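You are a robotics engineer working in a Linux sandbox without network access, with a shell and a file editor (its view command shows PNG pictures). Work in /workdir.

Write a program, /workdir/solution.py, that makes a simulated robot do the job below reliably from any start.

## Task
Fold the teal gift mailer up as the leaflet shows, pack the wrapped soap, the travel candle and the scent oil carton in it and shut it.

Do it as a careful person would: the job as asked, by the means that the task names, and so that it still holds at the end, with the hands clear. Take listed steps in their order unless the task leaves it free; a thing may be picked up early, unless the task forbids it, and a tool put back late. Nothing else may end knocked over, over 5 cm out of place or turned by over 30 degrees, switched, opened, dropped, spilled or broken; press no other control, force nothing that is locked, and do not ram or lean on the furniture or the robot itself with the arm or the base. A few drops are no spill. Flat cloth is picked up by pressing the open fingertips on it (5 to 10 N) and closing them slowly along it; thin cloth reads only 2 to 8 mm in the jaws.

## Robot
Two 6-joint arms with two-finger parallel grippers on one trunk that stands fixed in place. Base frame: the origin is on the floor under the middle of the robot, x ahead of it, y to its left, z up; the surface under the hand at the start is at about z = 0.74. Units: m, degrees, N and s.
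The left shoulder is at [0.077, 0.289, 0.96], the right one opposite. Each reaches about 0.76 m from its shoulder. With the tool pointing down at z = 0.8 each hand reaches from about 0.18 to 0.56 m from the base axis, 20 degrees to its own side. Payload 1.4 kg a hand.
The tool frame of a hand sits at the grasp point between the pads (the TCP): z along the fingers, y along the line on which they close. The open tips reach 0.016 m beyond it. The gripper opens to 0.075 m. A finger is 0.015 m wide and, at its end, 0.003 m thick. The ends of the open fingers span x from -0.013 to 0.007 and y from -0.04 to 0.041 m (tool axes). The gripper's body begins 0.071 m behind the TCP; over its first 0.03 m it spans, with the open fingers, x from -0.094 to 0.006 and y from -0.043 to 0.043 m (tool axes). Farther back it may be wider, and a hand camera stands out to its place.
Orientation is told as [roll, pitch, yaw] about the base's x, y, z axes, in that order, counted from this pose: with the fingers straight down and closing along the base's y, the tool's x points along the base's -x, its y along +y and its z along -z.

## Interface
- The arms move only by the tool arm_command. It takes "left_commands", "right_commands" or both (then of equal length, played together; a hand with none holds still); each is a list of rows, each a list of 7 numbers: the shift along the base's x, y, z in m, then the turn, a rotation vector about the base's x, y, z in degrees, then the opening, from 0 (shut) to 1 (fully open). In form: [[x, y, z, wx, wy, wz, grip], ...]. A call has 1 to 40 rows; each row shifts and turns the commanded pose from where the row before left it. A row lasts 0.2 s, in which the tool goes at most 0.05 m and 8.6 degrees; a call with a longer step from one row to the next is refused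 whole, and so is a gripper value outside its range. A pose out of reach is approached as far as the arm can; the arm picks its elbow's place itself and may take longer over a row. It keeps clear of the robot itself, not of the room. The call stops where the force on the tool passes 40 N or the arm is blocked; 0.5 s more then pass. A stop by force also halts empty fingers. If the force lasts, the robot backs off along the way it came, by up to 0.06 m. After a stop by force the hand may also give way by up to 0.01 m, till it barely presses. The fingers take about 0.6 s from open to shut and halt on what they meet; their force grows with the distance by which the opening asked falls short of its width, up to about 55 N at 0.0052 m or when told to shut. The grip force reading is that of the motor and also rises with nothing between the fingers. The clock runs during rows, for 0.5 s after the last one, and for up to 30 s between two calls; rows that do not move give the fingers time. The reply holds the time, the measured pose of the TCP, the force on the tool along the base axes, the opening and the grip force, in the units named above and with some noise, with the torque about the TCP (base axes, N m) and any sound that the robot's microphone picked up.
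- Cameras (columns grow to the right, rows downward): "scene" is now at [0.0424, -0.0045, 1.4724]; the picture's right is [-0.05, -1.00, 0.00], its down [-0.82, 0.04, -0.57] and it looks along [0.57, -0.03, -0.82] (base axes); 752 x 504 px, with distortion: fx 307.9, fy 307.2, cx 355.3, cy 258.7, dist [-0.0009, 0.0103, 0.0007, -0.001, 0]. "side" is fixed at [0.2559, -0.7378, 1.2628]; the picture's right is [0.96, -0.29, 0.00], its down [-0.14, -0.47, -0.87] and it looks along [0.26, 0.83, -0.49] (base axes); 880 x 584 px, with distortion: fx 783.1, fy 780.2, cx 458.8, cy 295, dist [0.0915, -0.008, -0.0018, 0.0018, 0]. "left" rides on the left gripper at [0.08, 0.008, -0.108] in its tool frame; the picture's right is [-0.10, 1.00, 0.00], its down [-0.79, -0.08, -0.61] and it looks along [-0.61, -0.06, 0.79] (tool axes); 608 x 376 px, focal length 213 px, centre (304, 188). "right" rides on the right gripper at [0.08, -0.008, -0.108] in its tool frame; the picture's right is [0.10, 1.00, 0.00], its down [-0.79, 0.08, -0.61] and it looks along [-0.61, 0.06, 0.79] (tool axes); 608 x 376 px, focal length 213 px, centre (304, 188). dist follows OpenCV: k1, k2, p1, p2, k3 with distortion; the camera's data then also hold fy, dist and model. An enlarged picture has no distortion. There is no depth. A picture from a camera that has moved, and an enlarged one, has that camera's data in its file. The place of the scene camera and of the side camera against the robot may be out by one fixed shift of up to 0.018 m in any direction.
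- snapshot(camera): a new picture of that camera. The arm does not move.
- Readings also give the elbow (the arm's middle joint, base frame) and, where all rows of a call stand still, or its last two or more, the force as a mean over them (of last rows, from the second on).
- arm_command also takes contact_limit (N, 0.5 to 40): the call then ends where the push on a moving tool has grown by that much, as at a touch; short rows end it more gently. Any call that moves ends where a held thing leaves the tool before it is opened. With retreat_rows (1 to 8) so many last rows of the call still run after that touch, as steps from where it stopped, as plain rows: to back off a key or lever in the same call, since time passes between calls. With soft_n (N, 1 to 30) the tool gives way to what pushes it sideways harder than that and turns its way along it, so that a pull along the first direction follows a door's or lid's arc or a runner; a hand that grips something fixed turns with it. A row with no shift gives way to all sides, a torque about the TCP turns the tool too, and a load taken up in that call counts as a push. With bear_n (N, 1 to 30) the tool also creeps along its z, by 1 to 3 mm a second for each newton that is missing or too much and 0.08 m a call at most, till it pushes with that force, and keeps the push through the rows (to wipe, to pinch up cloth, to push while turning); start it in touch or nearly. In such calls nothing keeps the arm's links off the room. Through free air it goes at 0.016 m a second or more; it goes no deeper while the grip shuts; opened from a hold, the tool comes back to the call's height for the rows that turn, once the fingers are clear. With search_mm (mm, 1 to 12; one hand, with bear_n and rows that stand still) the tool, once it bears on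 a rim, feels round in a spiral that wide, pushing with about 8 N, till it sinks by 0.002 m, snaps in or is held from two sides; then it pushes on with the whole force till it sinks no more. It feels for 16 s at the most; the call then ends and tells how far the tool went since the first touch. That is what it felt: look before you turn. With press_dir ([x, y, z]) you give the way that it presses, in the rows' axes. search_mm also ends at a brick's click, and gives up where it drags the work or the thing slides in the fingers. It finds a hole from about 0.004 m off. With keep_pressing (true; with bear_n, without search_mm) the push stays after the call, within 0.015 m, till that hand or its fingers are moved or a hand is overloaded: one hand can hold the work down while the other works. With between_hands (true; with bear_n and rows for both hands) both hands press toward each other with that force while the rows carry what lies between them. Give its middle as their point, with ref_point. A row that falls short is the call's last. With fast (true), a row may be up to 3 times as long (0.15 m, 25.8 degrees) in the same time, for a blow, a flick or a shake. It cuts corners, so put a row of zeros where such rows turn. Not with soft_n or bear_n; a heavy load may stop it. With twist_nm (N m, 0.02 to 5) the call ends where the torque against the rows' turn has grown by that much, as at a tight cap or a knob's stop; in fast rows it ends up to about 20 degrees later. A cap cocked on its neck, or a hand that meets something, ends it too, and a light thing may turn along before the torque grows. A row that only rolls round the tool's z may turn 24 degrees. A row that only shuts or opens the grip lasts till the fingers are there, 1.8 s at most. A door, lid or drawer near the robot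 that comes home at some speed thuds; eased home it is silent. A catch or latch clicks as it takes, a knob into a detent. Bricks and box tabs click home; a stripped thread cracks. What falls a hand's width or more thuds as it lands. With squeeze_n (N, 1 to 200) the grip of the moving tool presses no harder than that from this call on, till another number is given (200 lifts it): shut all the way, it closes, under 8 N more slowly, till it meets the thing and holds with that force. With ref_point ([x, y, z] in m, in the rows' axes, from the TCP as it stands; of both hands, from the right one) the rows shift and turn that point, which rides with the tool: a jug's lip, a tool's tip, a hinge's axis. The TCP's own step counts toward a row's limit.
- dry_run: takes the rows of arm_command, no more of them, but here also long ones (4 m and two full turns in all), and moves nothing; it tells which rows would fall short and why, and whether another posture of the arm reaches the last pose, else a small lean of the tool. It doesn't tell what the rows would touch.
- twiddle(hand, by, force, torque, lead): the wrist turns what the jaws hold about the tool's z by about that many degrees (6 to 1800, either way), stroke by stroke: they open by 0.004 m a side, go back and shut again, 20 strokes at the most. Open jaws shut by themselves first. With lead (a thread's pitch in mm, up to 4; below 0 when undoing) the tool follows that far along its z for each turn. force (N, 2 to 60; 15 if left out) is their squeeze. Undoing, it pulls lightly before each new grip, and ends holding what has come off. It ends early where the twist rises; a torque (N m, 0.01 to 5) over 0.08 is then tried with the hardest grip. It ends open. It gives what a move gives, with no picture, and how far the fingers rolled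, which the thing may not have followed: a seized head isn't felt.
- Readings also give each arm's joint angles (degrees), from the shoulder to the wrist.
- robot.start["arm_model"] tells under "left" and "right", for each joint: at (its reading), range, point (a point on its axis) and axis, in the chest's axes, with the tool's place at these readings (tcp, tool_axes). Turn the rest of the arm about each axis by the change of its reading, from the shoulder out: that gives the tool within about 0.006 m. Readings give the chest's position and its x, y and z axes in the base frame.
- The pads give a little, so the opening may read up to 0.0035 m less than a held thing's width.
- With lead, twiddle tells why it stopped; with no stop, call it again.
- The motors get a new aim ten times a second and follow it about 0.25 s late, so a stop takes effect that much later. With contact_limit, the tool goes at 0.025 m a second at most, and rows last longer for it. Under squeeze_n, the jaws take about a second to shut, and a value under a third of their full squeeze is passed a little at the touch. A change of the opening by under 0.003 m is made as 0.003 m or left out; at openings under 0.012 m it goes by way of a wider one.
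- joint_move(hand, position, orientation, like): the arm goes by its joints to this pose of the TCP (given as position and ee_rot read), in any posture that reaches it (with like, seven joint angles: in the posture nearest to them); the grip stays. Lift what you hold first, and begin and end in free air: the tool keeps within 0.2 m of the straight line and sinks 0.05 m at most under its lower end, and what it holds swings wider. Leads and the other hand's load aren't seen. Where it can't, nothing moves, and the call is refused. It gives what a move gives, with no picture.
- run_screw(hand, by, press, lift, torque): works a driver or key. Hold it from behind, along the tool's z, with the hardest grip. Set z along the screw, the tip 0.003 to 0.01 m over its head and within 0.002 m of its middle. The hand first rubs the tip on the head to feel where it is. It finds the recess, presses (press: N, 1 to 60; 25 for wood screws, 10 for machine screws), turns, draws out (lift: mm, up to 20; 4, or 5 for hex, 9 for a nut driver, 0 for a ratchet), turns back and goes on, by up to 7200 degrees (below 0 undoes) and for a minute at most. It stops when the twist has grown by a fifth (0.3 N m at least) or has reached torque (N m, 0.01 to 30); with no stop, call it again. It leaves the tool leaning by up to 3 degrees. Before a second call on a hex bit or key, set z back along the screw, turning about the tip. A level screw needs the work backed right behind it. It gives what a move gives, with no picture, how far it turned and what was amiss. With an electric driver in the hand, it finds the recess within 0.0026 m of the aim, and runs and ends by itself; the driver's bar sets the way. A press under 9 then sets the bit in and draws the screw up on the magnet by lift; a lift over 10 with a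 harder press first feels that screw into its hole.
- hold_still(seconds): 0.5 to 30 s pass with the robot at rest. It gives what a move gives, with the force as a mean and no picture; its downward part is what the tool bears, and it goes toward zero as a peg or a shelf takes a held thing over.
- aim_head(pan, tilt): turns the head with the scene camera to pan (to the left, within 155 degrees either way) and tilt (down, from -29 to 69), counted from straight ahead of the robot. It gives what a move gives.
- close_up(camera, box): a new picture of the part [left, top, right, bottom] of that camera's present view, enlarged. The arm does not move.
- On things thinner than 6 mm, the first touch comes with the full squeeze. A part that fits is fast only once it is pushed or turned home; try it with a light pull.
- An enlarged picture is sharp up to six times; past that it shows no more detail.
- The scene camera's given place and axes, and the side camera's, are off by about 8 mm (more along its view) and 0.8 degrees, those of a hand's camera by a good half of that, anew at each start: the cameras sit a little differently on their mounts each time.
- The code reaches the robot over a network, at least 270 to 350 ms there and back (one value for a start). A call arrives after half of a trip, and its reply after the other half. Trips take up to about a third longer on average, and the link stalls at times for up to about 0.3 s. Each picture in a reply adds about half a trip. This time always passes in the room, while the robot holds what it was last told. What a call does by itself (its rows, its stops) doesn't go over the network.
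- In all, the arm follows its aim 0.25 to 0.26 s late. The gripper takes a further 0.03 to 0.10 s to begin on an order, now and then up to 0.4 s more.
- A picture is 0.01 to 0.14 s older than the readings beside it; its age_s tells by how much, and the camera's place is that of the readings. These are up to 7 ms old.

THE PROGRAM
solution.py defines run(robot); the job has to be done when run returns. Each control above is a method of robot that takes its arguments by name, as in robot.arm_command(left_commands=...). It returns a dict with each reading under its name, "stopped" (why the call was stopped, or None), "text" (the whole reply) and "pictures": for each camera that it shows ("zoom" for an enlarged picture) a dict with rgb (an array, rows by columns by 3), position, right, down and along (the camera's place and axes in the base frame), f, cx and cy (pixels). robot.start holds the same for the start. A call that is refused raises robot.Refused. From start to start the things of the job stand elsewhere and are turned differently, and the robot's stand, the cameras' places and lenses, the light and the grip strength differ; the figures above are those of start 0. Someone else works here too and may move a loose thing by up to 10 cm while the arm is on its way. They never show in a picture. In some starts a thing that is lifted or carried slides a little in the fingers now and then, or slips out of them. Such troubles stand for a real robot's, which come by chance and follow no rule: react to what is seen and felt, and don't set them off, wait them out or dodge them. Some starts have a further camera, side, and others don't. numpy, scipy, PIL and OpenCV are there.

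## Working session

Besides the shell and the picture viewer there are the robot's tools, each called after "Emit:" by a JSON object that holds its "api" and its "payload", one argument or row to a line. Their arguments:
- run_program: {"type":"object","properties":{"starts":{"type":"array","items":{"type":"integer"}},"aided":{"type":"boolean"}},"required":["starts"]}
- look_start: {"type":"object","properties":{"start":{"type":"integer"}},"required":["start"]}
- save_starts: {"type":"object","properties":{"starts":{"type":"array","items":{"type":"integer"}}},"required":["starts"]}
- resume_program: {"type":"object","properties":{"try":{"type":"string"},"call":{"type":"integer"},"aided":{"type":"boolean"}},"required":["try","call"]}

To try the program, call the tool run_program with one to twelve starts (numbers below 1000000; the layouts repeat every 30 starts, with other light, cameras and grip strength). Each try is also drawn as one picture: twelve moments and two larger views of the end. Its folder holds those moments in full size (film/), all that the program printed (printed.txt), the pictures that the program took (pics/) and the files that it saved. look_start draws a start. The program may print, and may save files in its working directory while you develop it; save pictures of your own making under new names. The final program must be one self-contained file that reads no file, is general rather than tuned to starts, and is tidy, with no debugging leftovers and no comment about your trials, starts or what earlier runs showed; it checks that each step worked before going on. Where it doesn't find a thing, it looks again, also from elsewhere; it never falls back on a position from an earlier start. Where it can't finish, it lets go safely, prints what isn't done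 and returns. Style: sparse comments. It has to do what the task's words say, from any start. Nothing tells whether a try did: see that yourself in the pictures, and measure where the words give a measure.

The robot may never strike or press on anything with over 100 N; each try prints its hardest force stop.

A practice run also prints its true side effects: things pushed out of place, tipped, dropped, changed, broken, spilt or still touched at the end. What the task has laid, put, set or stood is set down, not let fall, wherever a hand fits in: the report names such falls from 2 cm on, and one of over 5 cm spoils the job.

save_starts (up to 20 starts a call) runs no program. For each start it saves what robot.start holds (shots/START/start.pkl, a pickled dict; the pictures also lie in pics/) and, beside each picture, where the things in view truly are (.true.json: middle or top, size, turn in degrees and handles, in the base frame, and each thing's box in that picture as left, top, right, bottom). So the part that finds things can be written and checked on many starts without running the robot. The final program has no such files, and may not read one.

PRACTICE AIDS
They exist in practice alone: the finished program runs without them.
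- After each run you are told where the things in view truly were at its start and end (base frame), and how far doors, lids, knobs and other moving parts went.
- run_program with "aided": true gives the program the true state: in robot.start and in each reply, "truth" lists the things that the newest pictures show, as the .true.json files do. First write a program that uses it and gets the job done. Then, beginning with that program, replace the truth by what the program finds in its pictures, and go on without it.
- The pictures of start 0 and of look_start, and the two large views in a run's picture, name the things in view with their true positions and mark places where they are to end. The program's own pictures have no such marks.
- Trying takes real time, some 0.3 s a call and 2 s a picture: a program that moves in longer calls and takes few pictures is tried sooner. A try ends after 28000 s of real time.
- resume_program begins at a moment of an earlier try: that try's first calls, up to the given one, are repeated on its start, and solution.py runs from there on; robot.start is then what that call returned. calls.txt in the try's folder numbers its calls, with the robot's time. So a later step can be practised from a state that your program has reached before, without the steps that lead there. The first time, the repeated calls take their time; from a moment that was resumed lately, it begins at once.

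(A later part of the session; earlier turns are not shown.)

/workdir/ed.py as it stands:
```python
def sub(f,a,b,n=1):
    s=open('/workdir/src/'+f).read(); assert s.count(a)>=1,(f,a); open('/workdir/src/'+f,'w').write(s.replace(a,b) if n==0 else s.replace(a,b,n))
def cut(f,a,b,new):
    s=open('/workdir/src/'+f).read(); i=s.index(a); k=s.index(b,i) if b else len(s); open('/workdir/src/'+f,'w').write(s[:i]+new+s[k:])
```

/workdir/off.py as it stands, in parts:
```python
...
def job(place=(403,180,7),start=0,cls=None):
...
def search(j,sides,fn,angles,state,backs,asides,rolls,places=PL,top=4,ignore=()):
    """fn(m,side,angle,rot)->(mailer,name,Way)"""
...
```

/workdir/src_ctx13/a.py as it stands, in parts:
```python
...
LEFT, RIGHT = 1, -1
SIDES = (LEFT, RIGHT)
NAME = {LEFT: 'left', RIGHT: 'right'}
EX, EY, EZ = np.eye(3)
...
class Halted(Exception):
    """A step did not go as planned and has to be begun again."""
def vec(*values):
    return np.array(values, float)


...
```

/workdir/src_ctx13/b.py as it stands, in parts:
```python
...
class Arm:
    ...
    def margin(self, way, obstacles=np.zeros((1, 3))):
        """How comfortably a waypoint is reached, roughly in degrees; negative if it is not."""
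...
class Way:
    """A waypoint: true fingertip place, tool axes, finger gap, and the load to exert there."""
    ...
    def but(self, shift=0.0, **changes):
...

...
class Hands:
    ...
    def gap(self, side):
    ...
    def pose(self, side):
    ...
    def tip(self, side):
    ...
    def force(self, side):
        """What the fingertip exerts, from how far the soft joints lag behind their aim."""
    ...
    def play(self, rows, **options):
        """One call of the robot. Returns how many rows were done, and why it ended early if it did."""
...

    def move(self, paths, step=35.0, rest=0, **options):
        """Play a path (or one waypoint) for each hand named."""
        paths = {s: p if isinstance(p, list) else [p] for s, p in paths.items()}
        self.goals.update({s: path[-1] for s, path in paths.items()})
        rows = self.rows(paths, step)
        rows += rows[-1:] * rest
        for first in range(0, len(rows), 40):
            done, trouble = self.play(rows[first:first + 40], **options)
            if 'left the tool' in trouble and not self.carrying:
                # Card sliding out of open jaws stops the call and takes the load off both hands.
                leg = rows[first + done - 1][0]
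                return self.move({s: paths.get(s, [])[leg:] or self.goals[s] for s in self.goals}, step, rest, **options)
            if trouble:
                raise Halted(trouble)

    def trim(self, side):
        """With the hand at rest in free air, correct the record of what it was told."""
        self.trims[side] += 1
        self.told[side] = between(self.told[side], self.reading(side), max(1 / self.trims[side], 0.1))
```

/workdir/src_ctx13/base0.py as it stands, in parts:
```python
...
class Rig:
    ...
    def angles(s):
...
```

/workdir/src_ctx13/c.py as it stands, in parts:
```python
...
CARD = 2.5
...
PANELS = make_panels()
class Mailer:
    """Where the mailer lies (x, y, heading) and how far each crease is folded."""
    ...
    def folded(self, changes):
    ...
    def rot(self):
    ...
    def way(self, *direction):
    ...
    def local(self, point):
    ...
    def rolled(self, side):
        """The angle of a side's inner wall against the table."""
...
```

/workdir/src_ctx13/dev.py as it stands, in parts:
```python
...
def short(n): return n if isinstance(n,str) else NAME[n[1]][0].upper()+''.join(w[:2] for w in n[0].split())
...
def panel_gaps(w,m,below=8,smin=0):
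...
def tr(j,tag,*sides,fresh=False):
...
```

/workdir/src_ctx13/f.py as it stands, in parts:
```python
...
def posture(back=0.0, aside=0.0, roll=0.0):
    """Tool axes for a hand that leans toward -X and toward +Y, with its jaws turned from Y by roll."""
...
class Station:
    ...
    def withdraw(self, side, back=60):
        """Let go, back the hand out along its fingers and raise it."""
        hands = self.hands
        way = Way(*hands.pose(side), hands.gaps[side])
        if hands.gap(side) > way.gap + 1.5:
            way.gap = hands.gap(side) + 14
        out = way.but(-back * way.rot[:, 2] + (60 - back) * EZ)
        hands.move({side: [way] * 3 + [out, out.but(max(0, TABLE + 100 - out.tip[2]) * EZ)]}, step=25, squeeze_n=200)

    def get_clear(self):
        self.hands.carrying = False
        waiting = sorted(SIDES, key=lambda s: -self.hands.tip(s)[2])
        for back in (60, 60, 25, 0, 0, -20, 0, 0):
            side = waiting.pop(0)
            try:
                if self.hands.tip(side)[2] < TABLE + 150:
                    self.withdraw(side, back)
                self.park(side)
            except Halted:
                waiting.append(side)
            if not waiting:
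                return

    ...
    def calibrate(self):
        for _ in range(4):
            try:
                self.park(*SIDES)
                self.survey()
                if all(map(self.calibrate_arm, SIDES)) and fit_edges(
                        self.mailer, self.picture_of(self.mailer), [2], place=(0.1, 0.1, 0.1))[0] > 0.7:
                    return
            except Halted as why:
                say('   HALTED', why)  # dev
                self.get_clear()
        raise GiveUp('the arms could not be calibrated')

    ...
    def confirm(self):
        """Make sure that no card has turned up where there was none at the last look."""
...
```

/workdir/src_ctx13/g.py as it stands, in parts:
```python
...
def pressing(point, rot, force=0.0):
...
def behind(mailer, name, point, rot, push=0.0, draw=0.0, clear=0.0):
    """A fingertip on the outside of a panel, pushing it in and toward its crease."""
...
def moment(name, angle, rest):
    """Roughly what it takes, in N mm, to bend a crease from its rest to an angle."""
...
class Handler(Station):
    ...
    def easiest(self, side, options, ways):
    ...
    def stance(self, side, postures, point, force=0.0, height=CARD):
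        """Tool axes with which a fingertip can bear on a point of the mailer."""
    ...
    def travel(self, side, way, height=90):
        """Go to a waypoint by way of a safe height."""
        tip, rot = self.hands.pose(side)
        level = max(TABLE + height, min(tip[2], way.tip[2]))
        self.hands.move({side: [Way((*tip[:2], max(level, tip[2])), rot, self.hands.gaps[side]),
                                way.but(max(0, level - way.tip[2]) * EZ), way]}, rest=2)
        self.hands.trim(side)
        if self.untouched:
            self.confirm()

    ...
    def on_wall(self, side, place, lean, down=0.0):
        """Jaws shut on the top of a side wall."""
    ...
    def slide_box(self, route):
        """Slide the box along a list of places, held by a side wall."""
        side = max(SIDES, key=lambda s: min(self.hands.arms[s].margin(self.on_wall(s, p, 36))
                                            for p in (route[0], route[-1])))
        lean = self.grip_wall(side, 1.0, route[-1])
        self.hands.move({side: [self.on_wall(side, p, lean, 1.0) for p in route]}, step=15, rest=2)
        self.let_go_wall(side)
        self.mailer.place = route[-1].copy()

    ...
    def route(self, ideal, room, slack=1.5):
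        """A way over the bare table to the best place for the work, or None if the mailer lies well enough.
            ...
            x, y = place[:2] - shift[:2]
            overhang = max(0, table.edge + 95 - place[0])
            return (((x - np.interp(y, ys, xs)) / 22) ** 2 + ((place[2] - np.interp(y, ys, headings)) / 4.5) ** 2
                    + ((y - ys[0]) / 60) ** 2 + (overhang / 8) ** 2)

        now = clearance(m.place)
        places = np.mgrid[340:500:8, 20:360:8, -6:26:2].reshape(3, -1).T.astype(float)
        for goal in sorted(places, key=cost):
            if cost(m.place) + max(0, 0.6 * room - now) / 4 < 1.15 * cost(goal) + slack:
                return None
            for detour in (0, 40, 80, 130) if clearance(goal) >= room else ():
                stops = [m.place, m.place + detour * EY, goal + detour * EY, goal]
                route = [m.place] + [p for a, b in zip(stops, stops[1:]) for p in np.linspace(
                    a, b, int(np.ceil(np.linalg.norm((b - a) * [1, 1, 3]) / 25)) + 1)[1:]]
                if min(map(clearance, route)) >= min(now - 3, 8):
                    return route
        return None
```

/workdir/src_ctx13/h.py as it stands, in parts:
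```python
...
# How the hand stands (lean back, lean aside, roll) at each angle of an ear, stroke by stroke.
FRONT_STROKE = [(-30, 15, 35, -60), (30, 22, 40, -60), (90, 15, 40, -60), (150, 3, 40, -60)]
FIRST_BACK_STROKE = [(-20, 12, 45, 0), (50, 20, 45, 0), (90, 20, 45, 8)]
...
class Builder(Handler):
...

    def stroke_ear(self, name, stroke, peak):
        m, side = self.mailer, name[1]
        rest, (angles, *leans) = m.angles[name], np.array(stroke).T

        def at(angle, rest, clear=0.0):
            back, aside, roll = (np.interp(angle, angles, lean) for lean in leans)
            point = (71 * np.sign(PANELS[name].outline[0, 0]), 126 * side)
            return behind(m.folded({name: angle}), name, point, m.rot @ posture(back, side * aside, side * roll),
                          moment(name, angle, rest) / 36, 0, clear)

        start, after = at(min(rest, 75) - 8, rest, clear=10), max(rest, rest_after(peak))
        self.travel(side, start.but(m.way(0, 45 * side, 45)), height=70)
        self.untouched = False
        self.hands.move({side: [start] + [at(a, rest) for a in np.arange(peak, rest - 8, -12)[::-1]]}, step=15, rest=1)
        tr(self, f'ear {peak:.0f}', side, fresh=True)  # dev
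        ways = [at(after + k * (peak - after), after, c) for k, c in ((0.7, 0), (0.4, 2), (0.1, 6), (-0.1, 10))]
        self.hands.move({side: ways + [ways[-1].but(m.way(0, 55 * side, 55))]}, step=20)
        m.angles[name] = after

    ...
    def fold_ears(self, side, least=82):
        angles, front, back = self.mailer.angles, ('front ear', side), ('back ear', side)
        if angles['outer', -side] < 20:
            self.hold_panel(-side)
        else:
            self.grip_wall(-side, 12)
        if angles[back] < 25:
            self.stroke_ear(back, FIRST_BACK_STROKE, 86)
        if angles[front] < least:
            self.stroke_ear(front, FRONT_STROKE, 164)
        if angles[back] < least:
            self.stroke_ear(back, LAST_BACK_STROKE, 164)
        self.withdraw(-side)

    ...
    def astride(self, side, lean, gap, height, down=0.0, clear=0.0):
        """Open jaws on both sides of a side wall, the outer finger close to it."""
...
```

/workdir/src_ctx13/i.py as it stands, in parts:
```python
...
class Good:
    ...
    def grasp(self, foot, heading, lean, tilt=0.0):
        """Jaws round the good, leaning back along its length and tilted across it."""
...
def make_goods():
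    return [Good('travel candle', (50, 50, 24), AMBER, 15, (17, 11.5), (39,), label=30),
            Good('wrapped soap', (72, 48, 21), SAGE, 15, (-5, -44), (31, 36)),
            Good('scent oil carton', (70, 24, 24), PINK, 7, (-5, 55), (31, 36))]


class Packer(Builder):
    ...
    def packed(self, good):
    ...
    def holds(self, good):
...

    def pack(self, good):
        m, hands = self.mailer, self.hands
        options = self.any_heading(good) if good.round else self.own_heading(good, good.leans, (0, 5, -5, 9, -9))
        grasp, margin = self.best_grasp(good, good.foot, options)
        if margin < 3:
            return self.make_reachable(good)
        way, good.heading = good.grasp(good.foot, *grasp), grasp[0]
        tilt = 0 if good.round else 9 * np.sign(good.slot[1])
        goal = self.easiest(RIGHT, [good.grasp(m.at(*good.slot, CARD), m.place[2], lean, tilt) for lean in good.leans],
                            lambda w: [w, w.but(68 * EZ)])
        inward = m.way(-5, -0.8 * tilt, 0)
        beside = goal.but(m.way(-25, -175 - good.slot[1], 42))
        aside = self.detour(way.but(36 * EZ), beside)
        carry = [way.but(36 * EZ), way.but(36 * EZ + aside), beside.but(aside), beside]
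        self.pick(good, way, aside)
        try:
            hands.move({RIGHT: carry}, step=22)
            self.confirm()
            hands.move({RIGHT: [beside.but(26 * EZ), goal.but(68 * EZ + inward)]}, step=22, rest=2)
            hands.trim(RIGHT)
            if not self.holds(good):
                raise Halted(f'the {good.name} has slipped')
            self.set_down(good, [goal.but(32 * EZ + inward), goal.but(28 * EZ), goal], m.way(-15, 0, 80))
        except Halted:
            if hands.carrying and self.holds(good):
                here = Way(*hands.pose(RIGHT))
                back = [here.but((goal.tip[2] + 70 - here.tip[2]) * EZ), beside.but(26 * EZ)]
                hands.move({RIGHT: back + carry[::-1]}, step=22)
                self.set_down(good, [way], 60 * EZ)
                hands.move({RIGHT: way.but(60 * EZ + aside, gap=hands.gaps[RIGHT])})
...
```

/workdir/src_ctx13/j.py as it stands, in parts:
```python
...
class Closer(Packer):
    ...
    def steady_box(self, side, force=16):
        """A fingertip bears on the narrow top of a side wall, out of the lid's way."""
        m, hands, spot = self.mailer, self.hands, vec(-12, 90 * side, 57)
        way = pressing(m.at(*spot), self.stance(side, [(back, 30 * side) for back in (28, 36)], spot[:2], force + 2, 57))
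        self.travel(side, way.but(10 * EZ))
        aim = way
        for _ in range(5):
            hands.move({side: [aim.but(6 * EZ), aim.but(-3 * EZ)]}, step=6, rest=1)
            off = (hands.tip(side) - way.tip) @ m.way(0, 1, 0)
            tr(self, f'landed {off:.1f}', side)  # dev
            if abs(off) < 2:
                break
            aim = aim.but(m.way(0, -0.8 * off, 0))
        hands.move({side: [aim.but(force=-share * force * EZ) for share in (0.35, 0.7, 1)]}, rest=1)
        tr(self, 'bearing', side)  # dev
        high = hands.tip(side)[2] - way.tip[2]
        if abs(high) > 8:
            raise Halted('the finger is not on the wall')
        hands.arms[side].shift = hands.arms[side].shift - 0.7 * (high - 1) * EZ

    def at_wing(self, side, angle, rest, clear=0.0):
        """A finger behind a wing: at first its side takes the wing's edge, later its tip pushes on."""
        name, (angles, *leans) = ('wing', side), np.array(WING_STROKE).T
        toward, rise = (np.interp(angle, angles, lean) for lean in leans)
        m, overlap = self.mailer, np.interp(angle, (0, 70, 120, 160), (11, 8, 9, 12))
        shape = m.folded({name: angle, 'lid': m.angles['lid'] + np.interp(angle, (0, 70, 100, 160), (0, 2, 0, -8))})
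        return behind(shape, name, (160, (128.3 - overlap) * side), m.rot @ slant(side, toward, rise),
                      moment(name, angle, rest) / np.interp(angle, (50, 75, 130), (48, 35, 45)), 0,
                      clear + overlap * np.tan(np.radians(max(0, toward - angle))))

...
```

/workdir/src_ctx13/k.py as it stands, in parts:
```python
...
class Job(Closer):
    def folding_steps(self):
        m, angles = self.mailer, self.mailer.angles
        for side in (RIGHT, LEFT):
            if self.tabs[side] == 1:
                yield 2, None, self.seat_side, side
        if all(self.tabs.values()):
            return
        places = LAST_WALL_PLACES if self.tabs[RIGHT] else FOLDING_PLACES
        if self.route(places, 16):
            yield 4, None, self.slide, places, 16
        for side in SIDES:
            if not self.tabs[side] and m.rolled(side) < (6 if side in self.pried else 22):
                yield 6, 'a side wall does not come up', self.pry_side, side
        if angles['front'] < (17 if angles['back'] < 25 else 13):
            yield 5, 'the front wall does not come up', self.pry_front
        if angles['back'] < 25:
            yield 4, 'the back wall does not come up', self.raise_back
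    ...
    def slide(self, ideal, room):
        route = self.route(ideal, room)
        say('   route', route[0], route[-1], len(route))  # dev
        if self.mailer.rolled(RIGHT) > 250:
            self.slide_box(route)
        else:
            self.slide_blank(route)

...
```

View /workdir/pics/m.png

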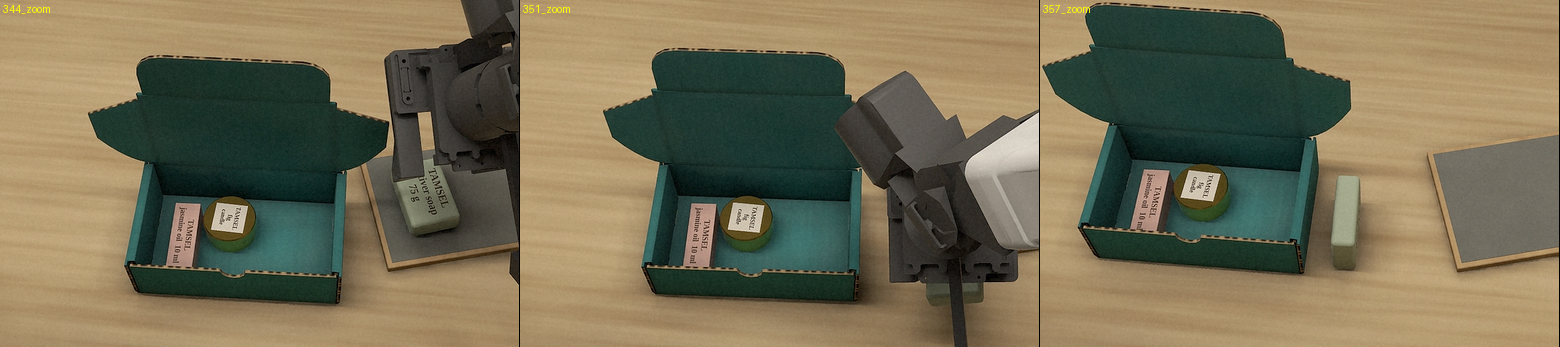

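```bash
cd /workdir && for s in 62 64 65 68 72 73 74 84 85; do awk -v s=$s '/^==/{step=$2} step ~ /fold_tuck/ && /look/{printf "%s tuck:%s %s %s\n", s, $7,$8,$9} step ~ /fold_wing/ && /peak|HALT/{sub(/ F\[[^]]*\]/,""); sub(/ [lr]:\[[^]]*\] F\[[^]]*\]/,""); print "   ",step, substr($0,1,110)} step ~ /fold_wing/ && /look/{sub(/\|.*/,""); print "       ",$0}' runs/081_start$s/printed.txt; done | sed 's/  */ /g'
```

```text
62 tuck:lid=-15 tuck=65 Lwi=8
 fold_wing-1 peak r:[ 74. -49. 105.] | back=88 lid=-23 Lto=87 Lin=93 Rwi=172 | [404. 75. -2.] 
 look 379 [393.3 64.6 -2. ] 0.62/200 Rwi=91 
 fold_wing1 peak l:[ 73. 50. 105.] | lid=-24 tuck=66 Lwi=172 | [404. 74. -3.] 
 look 406 [393.8 64.5 -2.4] 0.57/181 Lwi=96 
64 tuck:lid=-14 tuck=65 |
 fold_wing-1 peak r:[ 74. -48. 108.] | lid=-22 Rwi=172 | [422. 138. 1.] 
 look 386 [422.3 156. 1.5] 0.73/261 Rwi=93 
 fold_wing1 peak l:[ 73. 52. 103.] | lid=-23 Lwi=153 | [428. 134. -2.] 
 look 412 [428. 152.4 -2. ] 0.63/221 Lwi=84 
 fold_wing2 peak l:[ 73. 51. 104.] | lid=-25 Lwi=172 | [428. 134. -2.] 
 look 429 [428.2 152.3 -2. ] 0.66/231 Lwi=96 
65 tuck:lid=-15 tuck=66 Rwi=2
 fold_wing-1 peak r:[ 74. -50. 103.] | back=88 lid=-24 Rwi=24 | [430. 97. 0.] 
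 look 397 [452.4 93.4 0.5] 0.61/197 Lwi=9 Rwi=39 
 fold_wing-2 peak r:[ 74. -50. 105.] | back=88 lid=-25 Rwi=172 | [430. 97. 0.] 
 look 421 [452.7 93.5 0.6] 0.65/206 Rwi=90 
 fold_wing1 peak l:[ 75. 52. 104.] | lid=-26 Lwi=172 Rto=86 Rin=93 | [430. 96. 0.] 
 look 448 [452.6 92.8 0.6] 0.61/193 Lwi=90 
68 tuck:0.70/235 lid=-16 tuck=66
 fold_wing-1 peak r:[ 75. -52. 102.] | back=87 lid=-28 tuck=66 Rwi=172 | [418. 44. -1.] 
 look 371 [435. 43.3 -0.7] 0.66/218 Lwi=8 Rwi=94 
 fold_wing1 peak l:[ 76. 51. 104.] | lid=-26 Lwi=172 | [418. 44. -1.] 
 look 396 [435. 43. -0.7] 0.61/200 Lwi=91 
72 tuck:lid=-12 tuck=63 |
 fold_wing-1 peak r:[ 70. -47. 105.] | back=88 lid=-21 Lto=94 Lin=86 Rwi=170 | [424. 131. 3.] 
 look 416 [422.5 136.3 2.1] 0.72/231 Rwi=90 
 fold_wing1 peak l:[ 74. 51. 107.] | lid=-7 Lwi=55 | [425. 88. -6.] 
 look 444 [399.8 100.4 6.3] 0.75/237 lid=-6 Lwi=31 
 fold_wing2 peak l:[ 68. 50. 107.] | lid=-21 Lwi=169 | [419. 127. 3.] 
 look 478 [417.1 132.4 2.7] 0.71/226 lid=-13 Lwi=89 
73 tuck:lid=-15 tuck=66 Rwi=1
 fold_wing-1 peak r:[ 75. -51. 105.] | back=87 lid=-26 tuck=66 Rwi=172 | [402. 82. 0.] 
 look 364 [423.3 83.3 0.2] 0.65/199 Rwi=86 
 fold_wing-2 peak r:[ 75. -50. 103.] | back=87 lid=-26 Rwi=172 | [404. 81. 0.] 
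 look 383 [425.1 82.5 -0.1] 0.65/222 Rwi=98 
 fold_wing1 peak l:[ 74. 51. 103.] | lid=-25 Lwi=172 | [404. 81. 0.] 
 look 411 [425.8 82.9 0.3] 0.61/196 Lwi=93 
74 tuck:lid=-13 tuck=64 |
 fold_wing-1 peak r:[ 73. -51. 102.] | lid=-21 Rwi=24 | [422. 121. 2.] 
 look 427 [424.5 135.8 1.3] 0.79/256 Rwi=39 
 fold_wing-2 peak r:[ 73. -49. 104.] | lid=-23 Rwi=172 | [423. 121. 2.] 
 look 450 [424.7 135.9 1.4] 0.71/233 Lwi=10 Rwi=91 
 fold_wing1 peak l:[ 74. 51. 104.] | lid=-25 Lwi=172 Rin=96 | [423. 120. 2.] 
 look 475 [424.7 135.2 1.4] 0.74/238 Lwi=92 
84 tuck:lid=-13 tuck=63 Lwi=9
 fold_wing-1 peak r:[ 72. -49. 104.] | lid=-21 Rwi=24 | [412. 80. -2.] 
 look 426 [411.2 65.7 -1.8] 0.71/228 Rwi=37 
 fold_wing-2 peak r:[ 73. -49. 107.] | lid=-22 Rwi=172 | [413. 80. -2.] 
 look 449 [411.6 65.2 -1.8] 0.66/211 Rwi=92 
 fold_wing1 peak l:[ 74. 52. 104.] | lid=-24 Lwi=162 | [416. 77. -4.] 
 look 473 [414.4 62.8 -3.6] 0.64/206 Lwi=86 
85 tuck:lid=-15 tuck=65 Lwi=9
 fold_wing-1 peak r:[ 76. -49. 105.] | lid=-26 Rwi=172 | [405. 97. 0.] 
 look 382 [408.8 79.9 -1. ] 0.69/221 Rwi=91 
 fold_wing1 peak l:[ 76. 51. 102.] | back=89 lid=-18 Lwi=37 | [414. 94. -6.] 
 look 409 [417.2 78. -6. ] 0.76/242 Lwi=45 
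 fold_wing2 peak l:[ 74. 50. 104.] | lid=-26 Lwi=172 | [415. 95. -6.] 
 look 434 [417.7 78. -6.2] 0.74/238 Lwi=94 
```

```bash
cd /workdir && cat > t27.py <<'E'
from off import *
def at(m,name,stroke,angle,rest,clear=0.0):
    side=name[1]; angles,*leans=np.array(stroke).T
    back, aside, roll = (np.interp(angle, angles, lean) for lean in leans)
    point = (71 * np.sign(PANELS[name].outline[0, 0]), 126 * side)
    return behind(m.folded({name: angle}), name, point, m.rot @ posture(back, side * aside, side * roll), moment(name, angle, rest) / 36, 0, clear)
j=job()
for stroke,clear,app in ((FRONT_STROKE,10,(0,45,45)),(FRONT_STROKE,18,(-8,45,45)),([(-70,25,12,-30)]+FRONT_STROKE,16,(-10,35,50)),([(-70,22,20,-40)]+FRONT_STROKE,16,(-10,35,50)),([(-70,15,15,-60)]+FRONT_STROKE,16,(-10,35,50))):
  print(stroke[0],clear,app)
  for rest in(-53,-29,-18):
    out=[]
    for side in SIDES:
        name=('front ear',side); mg=[];
        for p in ((424,130,3),(400,230,12),(413,90,5)):
            m=Mailer(p).folded({'front':84,'back':86,name:rest,('back ear',side):45})
            s=at(m,name,stroke,min(rest,75)-8,rest,clear)
            path=[s.but(k*m.way(app[0],app[1]*side,app[2])) for k in np.linspace(1,0,8)]
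            mg.append(round(min(j.hands.arms[side].margin(w) for w in (path[0],path[-1]))))
        g=min(panel_gaps(w,m,40).get(short(name),(40,0)) for w in path)
        d=[panel_gaps(at(m,name,stroke,a,rest),m.folded({name:a}),20,14).get(short(name),(20,))[0] for a in (rest,rest+15,rest+30)]
        out.append(f'{mg} gap{g} shaft{d}')
    print('   ',rest,*out)
E
python3 t27.py
```

```text
(-30, 15, 35, -60) 10 (0, 45, 45)
    -53 [24, 6, 20] gap(0.0, 3) shaft[0.0, 0.0, 0.0] [46, 55, 40] gap(0.0, 3) shaft[0.0, 0.0, 0.0]
    -29 [27, 7, 21] gap(2.8, 3) shaft[0.0, 0.0, 0.0] [45, 60, 40] gap(2.8, 3) shaft[0.0, 0.0, 0.0]
    -18 [27, 9, 21] gap(3.5, 23) shaft[0.0, 0.0, 0.0] [45, 62, 40] gap(3.5, 23) shaft[0.0, 0.0, 0.0]
(-30, 15, 35, -60) 18 (-8, 45, 45)
    -53 [23, 1, 19] gap(2.6, 35) shaft[0.0, 0.0, 0.0] [44, 53, 38] gap(2.6, 35) shaft[0.0, 0.0, 0.0]
    -29 [25, 1, 19] gap(10.5, 30) shaft[0.0, 0.0, 0.0] [43, 56, 37] gap(10.5, 30) shaft[0.0, 0.0, 0.0]
    -18 [26, 1, 20] gap(10.1, 30) shaft[0.0, 0.0, 0.0] [42, 58, 36] gap(10.1, 29) shaft[0.0, 0.0, 0.0]
(-70, 25, 12, -30) 16 (-10, 35, 50)
    -53 [7, -13, -2] gap(8.6, 6) shaft[0.0, 0.0, 0.0] [19, 26, 17] gap(8.6, 6) shaft[0.0, 0.0, 0.0]
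    -29 [24, -4, 18] gap(8.2, 30) shaft[0.0, 0.0, 0.0] [43, 55, 39] gap(8.2, 30) shaft[0.0, 0.0, 0.0]
    -18 [26, 2, 20] gap(8.5, 26) shaft[0.0, 0.0, 0.0] [43, 57, 38] gap(8.5, 26) shaft[0.0, 0.0, 0.0]
(-70, 22, 20, -40) 16 (-10, 35, 50)
    -53 [15, -14, 5] gap(8.9, 5) shaft[0.0, 0.0, 0.0] [27, 36, 26] gap(8.9, 5) shaft[0.0, 0.0, 0.0]
    -29 [24, -2, 20] gap(8.3, 30) shaft[0.0, 0.0, 0.0] [45, 56, 38] gap(8.3, 30) shaft[0.0, 0.0, 0.0]
    -18 [26, 2, 20] gap(8.5, 26) shaft[0.0, 0.0, 0.0] [43, 57, 38] gap(8.5, 26) shaft[0.0, 0.0, 0.0]
(-70, 15, 15, -60) 16 (-10, 35, 50)
    -53 [25, -2, 18] gap(8.4, 5) shaft[0.0, 0.0, 0.0] [41, 51, 40] gap(8.4, 5) shaft[0.0, 0.0, 0.0]
    -29 [25, 1, 20] gap(9.3, 29) shaft[0.0, 0.0, 0.0] [46, 57, 40] gap(9.3, 29) shaft[0.0, 0.0, 0.0]
    -18 [26, 2, 20] gap(8.5, 26) shaft[0.0, 0.0, 0.0] [43, 57, 38] gap(8.5, 26) shaft[0.0, 0.0, 0.0]
```

```bash
cd /workdir && python3 - <<'E'
from ed import *
cut('b.py',"    def move(self, paths","    def trim(",'''    def move(self, paths, step=35.0, rest=0, patience=3, **options):
        """Play a path (or one waypoint) for each hand named."""
        paths = {s: p if isinstance(p, list) else [p] for s, p in paths.items()}
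        bearing = [s for s, goal in self.goals.items() if any(way.force[2] < -10 for way in [goal] + paths.get(s, []))]
        self.goals.update({s: path[-1] for s, path in paths.items()})
        rows = self.rows(paths, step)
        rows += rows[-1:] * rest
        for first in range(0, len(rows), 40):
            done, trouble = self.play(rows[first:first + 40], **options)
            # Card sliding out of the jaws stops a call, and so may the friction in an arm that bears down hard.
            # Any stop takes the load off both hands.
            strained = [s for s in bearing if re.search(NAME[s] + r' hand\\): the force .* at 4[0-5] N', trouble)]
            if patience and (strained or 'left the tool' in trouble and not self.carrying):
                paths = {s: paths.get(s, [])[rows[first + done - 1][0]:] or [goal] for s, goal in self.goals.items()}
                paths.update({s: [way.but(force=0.85 * way.force) for way in paths[s]] for s in strained})
                return self.move(paths, step, rest, patience - 1, **options)
            if trouble:
                raise Halted(trouble)

''')
cut('j.py',"        m, hands, spot = self.mailer, self.hands, vec(-12, 90","    def at_wing",'''        m, hands, spot = self.mailer, self.hands, vec(-12, 88 * side, 57)
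        aim = way = pressing(m.at(*spot), self.stance(side, [(back, 30 * side) for back in (28, 36)], spot[:2], force + 2, 57))

        def miss():
            return (hands.tip(side) - way.tip) @ m.rot

        self.travel(side, way.but(10 * EZ))
        for _ in range(9):
            hands.move({side: [aim.but(6 * EZ), aim.but(-3 * EZ)]}, step=8, rest=1)
            tr(self, f'landed {miss()[1]:.1f}', side)  # dev
            if abs(miss()[1]) < 2:
                hands.move({side: [aim.but(force=-share * force * EZ) for share in (0.35, 0.7, 1)]}, rest=1)
                tr(self, 'bearing', side)  # dev
                if -4 < side * miss()[1] < 3.3:
                    break
            aim = aim.but(m.way(0, -0.8 * miss()[1], 0))
        if np.linalg.norm(miss() / [15, 4.5, 9]) > 1:
            raise Halted('the finger is not on the wall')
        hands.arms[side].shift = hands.arms[side].shift - 0.7 * (miss()[2] - 1) * EZ
        del hands.goals[side]  # once unloaded it must not bear down again, as it would slip off

''')
sub('j.py',"(11, 8, 9, 12)","(13, 11, 10, 12)")
sub('g.py','''        self.hands.move({side: [Way((*tip[:2], max(level, tip[2])), rot, self.hands.gaps[side]),
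                                way.but(max(0, level - way.tip[2]) * EZ), way]}, rest=2)''','''        drop = max(0, level - way.tip[2])
        self.hands.move({side: [Way((*tip[:2], max(level, tip[2])), rot, self.hands.gaps[side]), way.but(drop * EZ)]
                         + [way.but(z * EZ) for z in (26, 13, 5, 0) if z < drop]}, rest=2)''')
sub('g.py','"""Go to a waypoint by way of a safe height."""','"""Go to a waypoint by way of a safe height, slowing down toward the end."""')
sub('g.py','''        side = max(SIDES, key=lambda s: min(self.hands.arms[s].margin(self.on_wall(s, p, 36))
                                            for p in (route[0], route[-1])))''','''        side = max((s for s in SIDES if self.tabs[s]),
                   key=lambda s: min(self.hands.arms[s].margin(self.on_wall(s, p, 36)) for p in (route[0], route[-1])))''')
sub('g.py',"max(0, 0.6 * room - now) / 4","max(0, 0.75 * room - now) / 3")
sub('k.py',"        if self.mailer.rolled(RIGHT) > 250:\n            self.slide_box","        if any(self.tabs.values()):\n            self.slide_box")
sub('k.py',"        if self.route(places, 16):","        if (self.tabs[RIGHT] or angles['outer', RIGHT] < 20) and self.route(places, 16):")
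cut('h.py',"        for _ in range(4):\n            hands.move({side: self.astride(side, lean, 32, 21, down)}","        try:\n",'''        for _ in range(7):
            hands.move({side: self.astride(side, lean, 32, 21, down)}, step=6, rest=1)
            tr(self, f'down {down:.1f} {hands.gap(side):.1f}', side, fresh=True)  # dev
            high = m.local(hands.tip(side))[2] - 21
            if -5 < high < 4:
                break
            down = down + min(0.25 * high, 2) if high > 0 else min(down, 1) + 0.15 * high
''')
sub('f.py','''        if hands.gap(side) > way.gap + 1.5:
            way.gap = hands.gap(side) + 14
        out = way.but(-back * way.rot[:, 2] + (60 - back) * EZ)
''','''        if hands.gap(side) > 1.5:
            way.gap = max(way.gap, hands.gap(side) + 14)
        out = way.but(-back * way.rot[:, 2] + (60 - back) * EZ, gap=way.gap and max(way.gap, 60))
''')
sub('h.py',"FRONT_STROKE = [(-30,","FRONT_STROKE = [(-70, 15, 15, -60), (-30,")
sub('h.py',"def stroke_ear(self, name, stroke, peak):","def stroke_ear(self, name, stroke, peak, room=10):")
sub('h.py',"at(min(rest, 75) - 8, rest, clear=10)","at(min(rest, 75) - 8, rest, clear=room)")
sub('h.py',"self.stroke_ear(front, FRONT_STROKE, 164)","self.stroke_ear(front, FRONT_STROKE, 164, room=17)")
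sub('i.py','''        hands.carrying = False
        hands.move({RIGHT: path[-1].but(gap=gap)}, rest=3)''','''        if hands.tip(RIGHT)[2] > path[-1].tip[2] + 14:
            raise Halted(f'the {good.name} has caught on something')
        hands.carrying = False
        hands.move({RIGHT: path[-1].but(gap=gap)}, rest=3)''')
sub('i.py','''            hands.trim(RIGHT)
            if not self.holds(good):''','''            hands.trim(RIGHT)
            self.confirm()
            if not self.holds(good):''')
E
grep -h "^  set " runs/081*/printed.txt | awk '{print}' | python3 -c "
import sys,re
import numpy as np
d=[]
for l in sys.stdin:
    v=re.findall(r'\[([^]]*)\]',l); a=np.array(v[0].split(),float); b=np.array(v[1].split(),float); d.append(round(b[2]-a[2]))
print(sorted(d))"; grep -h "confirm" runs/081*/printed.txt | awk '{printf "%d ",$2}'; sh mk.sh </dev/null
```

```text
[-1, -1, -1, 0, 0, 0, 1, 1, 1, 1, 1, 1, 1, 2, 2, 2, 2, 2, 3, 3, 3, 3, 4, 5, 5, 5, 7, 27, 51]
438 1644 585 4505 363 2525 994 1236 1220 built
```

```bash
cd /workdir && for s in 68 72; do awk '/== packtravelca1/{p=1} /== fold_tuck1/{p=0} p' runs/081_start$s/printed.txt | cut -c1-180 | grep -v look; done
```

```text
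== packtravelca1 call 269 t=644
  gripped 48.9 15.4 [-0.   0.5  0.4]
  set 48.9 [21.  11.5 10.7] r:[20. 13. 12.] F[ 0.8  0.2 -2.6] | back=89 Lto=82 |  
  goods [16. 14.  2.]/-84 err[-0. -0. -0.] [ 105. -187.    9.]/-63 err[-1.  0.  0.] [ 264. -111.    9.]/-70 err[-0.  1.  0.]
== packwrappeds1 call 285 t=678
  gripped 47.7 15.0 [ 0.6 -0.1  2.5]
  set 47.9 [ -7.  -44.   13.6] r:[ -9. -43.  13.] F[ 0.2 -0.1 -1.6] |  |  
  goods [15. 14.  2.]/6 err[-1. -0. -0.] [ -6. -42.   2.]/0 err[ 2.  1. -0.] [ 263. -111.    9.]/-70 err[-1.  1.  0.]
== packscentoil1 call 301 t=712
   posture (109.84432983398438, 31, -9) -21.9
   posture (np.float64(20.110324091677775), 36, 0) -3.7
   posture (109.84432983398438, 20, 0) -30.3
   posture (109.84432983398438, 31, 0) -23.5
   posture (109.84432983398438, 31, 0) -19.3
   posture (109.84432983398438, 31, 0) -15.2
   posture (109.84432983398438, 31, 0) -11.1
   posture (109.84432983398438, 31, 0) -7.0
   posture (109.84432983398438, 31, 0) -2.9
   posture (11, 51) -0.3
   pull 150 19.8
  goods [15. 14.  2.]/6 err[-1. -0. -0.] [ -6. -43.   2.]/0 err[ 2.  0. -0.] [ 142. -165.    9.]/-71 err[ 2. -7.  0.]
== packscentoil2 call 307 t=731
  gripped 23.7 5.4 [ 0.5 -1.   1.4]
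  set 23.7 [-7.  55.  11.7] r:[-6. 55. 11.] F[-0.2 -0.1 -1.3] |  |  
  goods [16. 14.  2.]/-84 err[-0. -0. -0.] [ -6. -42.   2.]/0 err[ 2.  1. -0.] [ 2. 55.  2.]/0 err[-1. -0. -0.]
== packtravelca1 call 287 t=673
  gripped 48.8 15.1 [-0.8 -0.3  2.5]
  set 48.8 [21.  11.5 10.7] r:[22. 13. 13.] F[ 0.3  0.2 -2.2] | back=89 Lto=80 |  
  goods [16. 12.  2.]/-73 err[-0.  1. -0.] [  97. -135.    9.]/-49 err[-12.  -8.   0.] [ 215. -265.    9.]/33 err[-2.  0.  0.]
== packwrappeds1 call 303 t=706
   posture (131.40413284301758, 31, -9) -3.5
   posture (np.float64(90.42714299327524), 36, 0) -2.7
   posture (-48.59586715698242, 8, 0) -6.2
   posture (131.40413284301758, 31, 0) -4.7
   posture (131.40413284301758, 31, 0) -3.1
   posture (131.40413284301758, 31, 0) 1.1
   pull 110 41.4
   confirm 363.1
== slide1 call 308 t=722
   route [406.5 106.   -4. ] [420. 140.   2.] 3
  goods [16.  8.  2.]/-73 err[-1.  0. -0.] [  56. -195.    9.]/55 err[-3. -0.  0.] [ 204. -304.    9.]/32 err[-3. -1.  0.]
== packwrappeds2 call 318 t=742
  gripped 47.9 14.3 [-1.  -1.3  1. ]
  set 47.9 [ -7.  -44.   13.6] r:[  4. -29.  41.] F[ 1.7  0.1 -7.2] | lid=-0 Rto=82 Rwi=2 |  
  goods [17.  9.  2.]/-73 err[-1.  0. -0.] [  2. -48.   2.]/4 err[-2.  0. -0.] [ 204. -304.    9.]/32 err[-3. -1.  0.]
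== packscentoil1 call 334 t=774
  gripped 23.8 5.5 [-1.4 -1.3  1.9]
  ! 342 arm_command stopped in row 8 (right hand): the held thing left the tool; the commanded pose is now the measured one []
   HALTED stopped in row 8 (right hand): the held thing left the tool; the commanded pose is now the measured one
  goods [17.  9.  2.]/-73 err[-1.  0. -0.] [  2. -48.   2.]/4 err[-2.  0. -0.] [ 175. -294.    9.]/24 err[-3. -1.  0.]
== packscentoil2 call 347 t=798
  gripped 23.8 7.2 [ 0.4 -1.4  2.7]
  set 23.8 [-7.  55.  11.7] r:[-6. 59. 17.] F[ 0.7  0.4 -2.6] |  |  
  goods [17.  9.  2.]/-73 err[-1.  0. -0.] [  2. -48.   2.]/4 err[-2.  0. -0.] [-4. 55.  2.]/6 err[-0. -0. -0.]
```

```bash
cd /workdir && python3 - <<'E'
from ed import *
cut('i.py',"        if hands.tip(RIGHT)[2] > path[-1].tip[2] + 14:","    def pack(self",'''        high = hands.tip(RIGHT)[2] - path[-1].tip[2]
        if high > 32:
            raise Halted(f'the {good.name} has caught on something')
        way, hands.carrying = Way(*hands.pose(RIGHT)) if high > 10 else path[-1], False
        hands.move({RIGHT: [way, way.but(gap=gap)]}, rest=3)
        hands.move({RIGHT: [way.but(shift, gap=gap) for shift in (25 * EZ, away)]}, step=15, squeeze_n=200)

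''')
sub('i.py',"""        goal = self.easiest(RIGHT, [good.grasp(m.at(*good.slot, CARD), m.place[2], lean, tilt) for lean in good.leans],
""","""        slot, middle = vec(*good.slot, CARD), self.goods[0]
        if self.packed(middle):
            slot[1] += np.clip(m.local(middle.foot)[1] - middle.slot[1], -4, 4)
        goal = self.easiest(RIGHT, [good.grasp(m.at(*slot), m.place[2], lean, tilt) for lean in good.leans],
""")
sub('i.py',"-175 - good.slot[1]","-175 - slot[1]")
sub('i.py',"15, (-5, -44)","15, (-5, -45.5)")
E
sh mk.sh </dev/null; cat s.py
```

```text
built
import sys,glob,re
for d in sorted(glob.glob(f'runs/{sys.argv[1]}*')):
    L=open(d+'/printed.txt').read().splitlines(); out=[]
    for l in L:
        if l.startswith('=='): w=l.split(); out.append(f'{w[1]}@{w[3]}')
        elif 'HALTED' in l: out.append('['+l.strip()[7:70]+']')
        elif l.startswith(('Not done','The mailer','END','GIVEUP','Trace')) or 'Error' in l: out.append('\n   '+l[:170])
        elif l.startswith('   posture'): out.append('<p'+l.split()[-1]+'>')
    print(d[5:],' '.join(out),'t=',(re.findall(r't=(\d+)',' '.join(L)) or [0])[-1])
```

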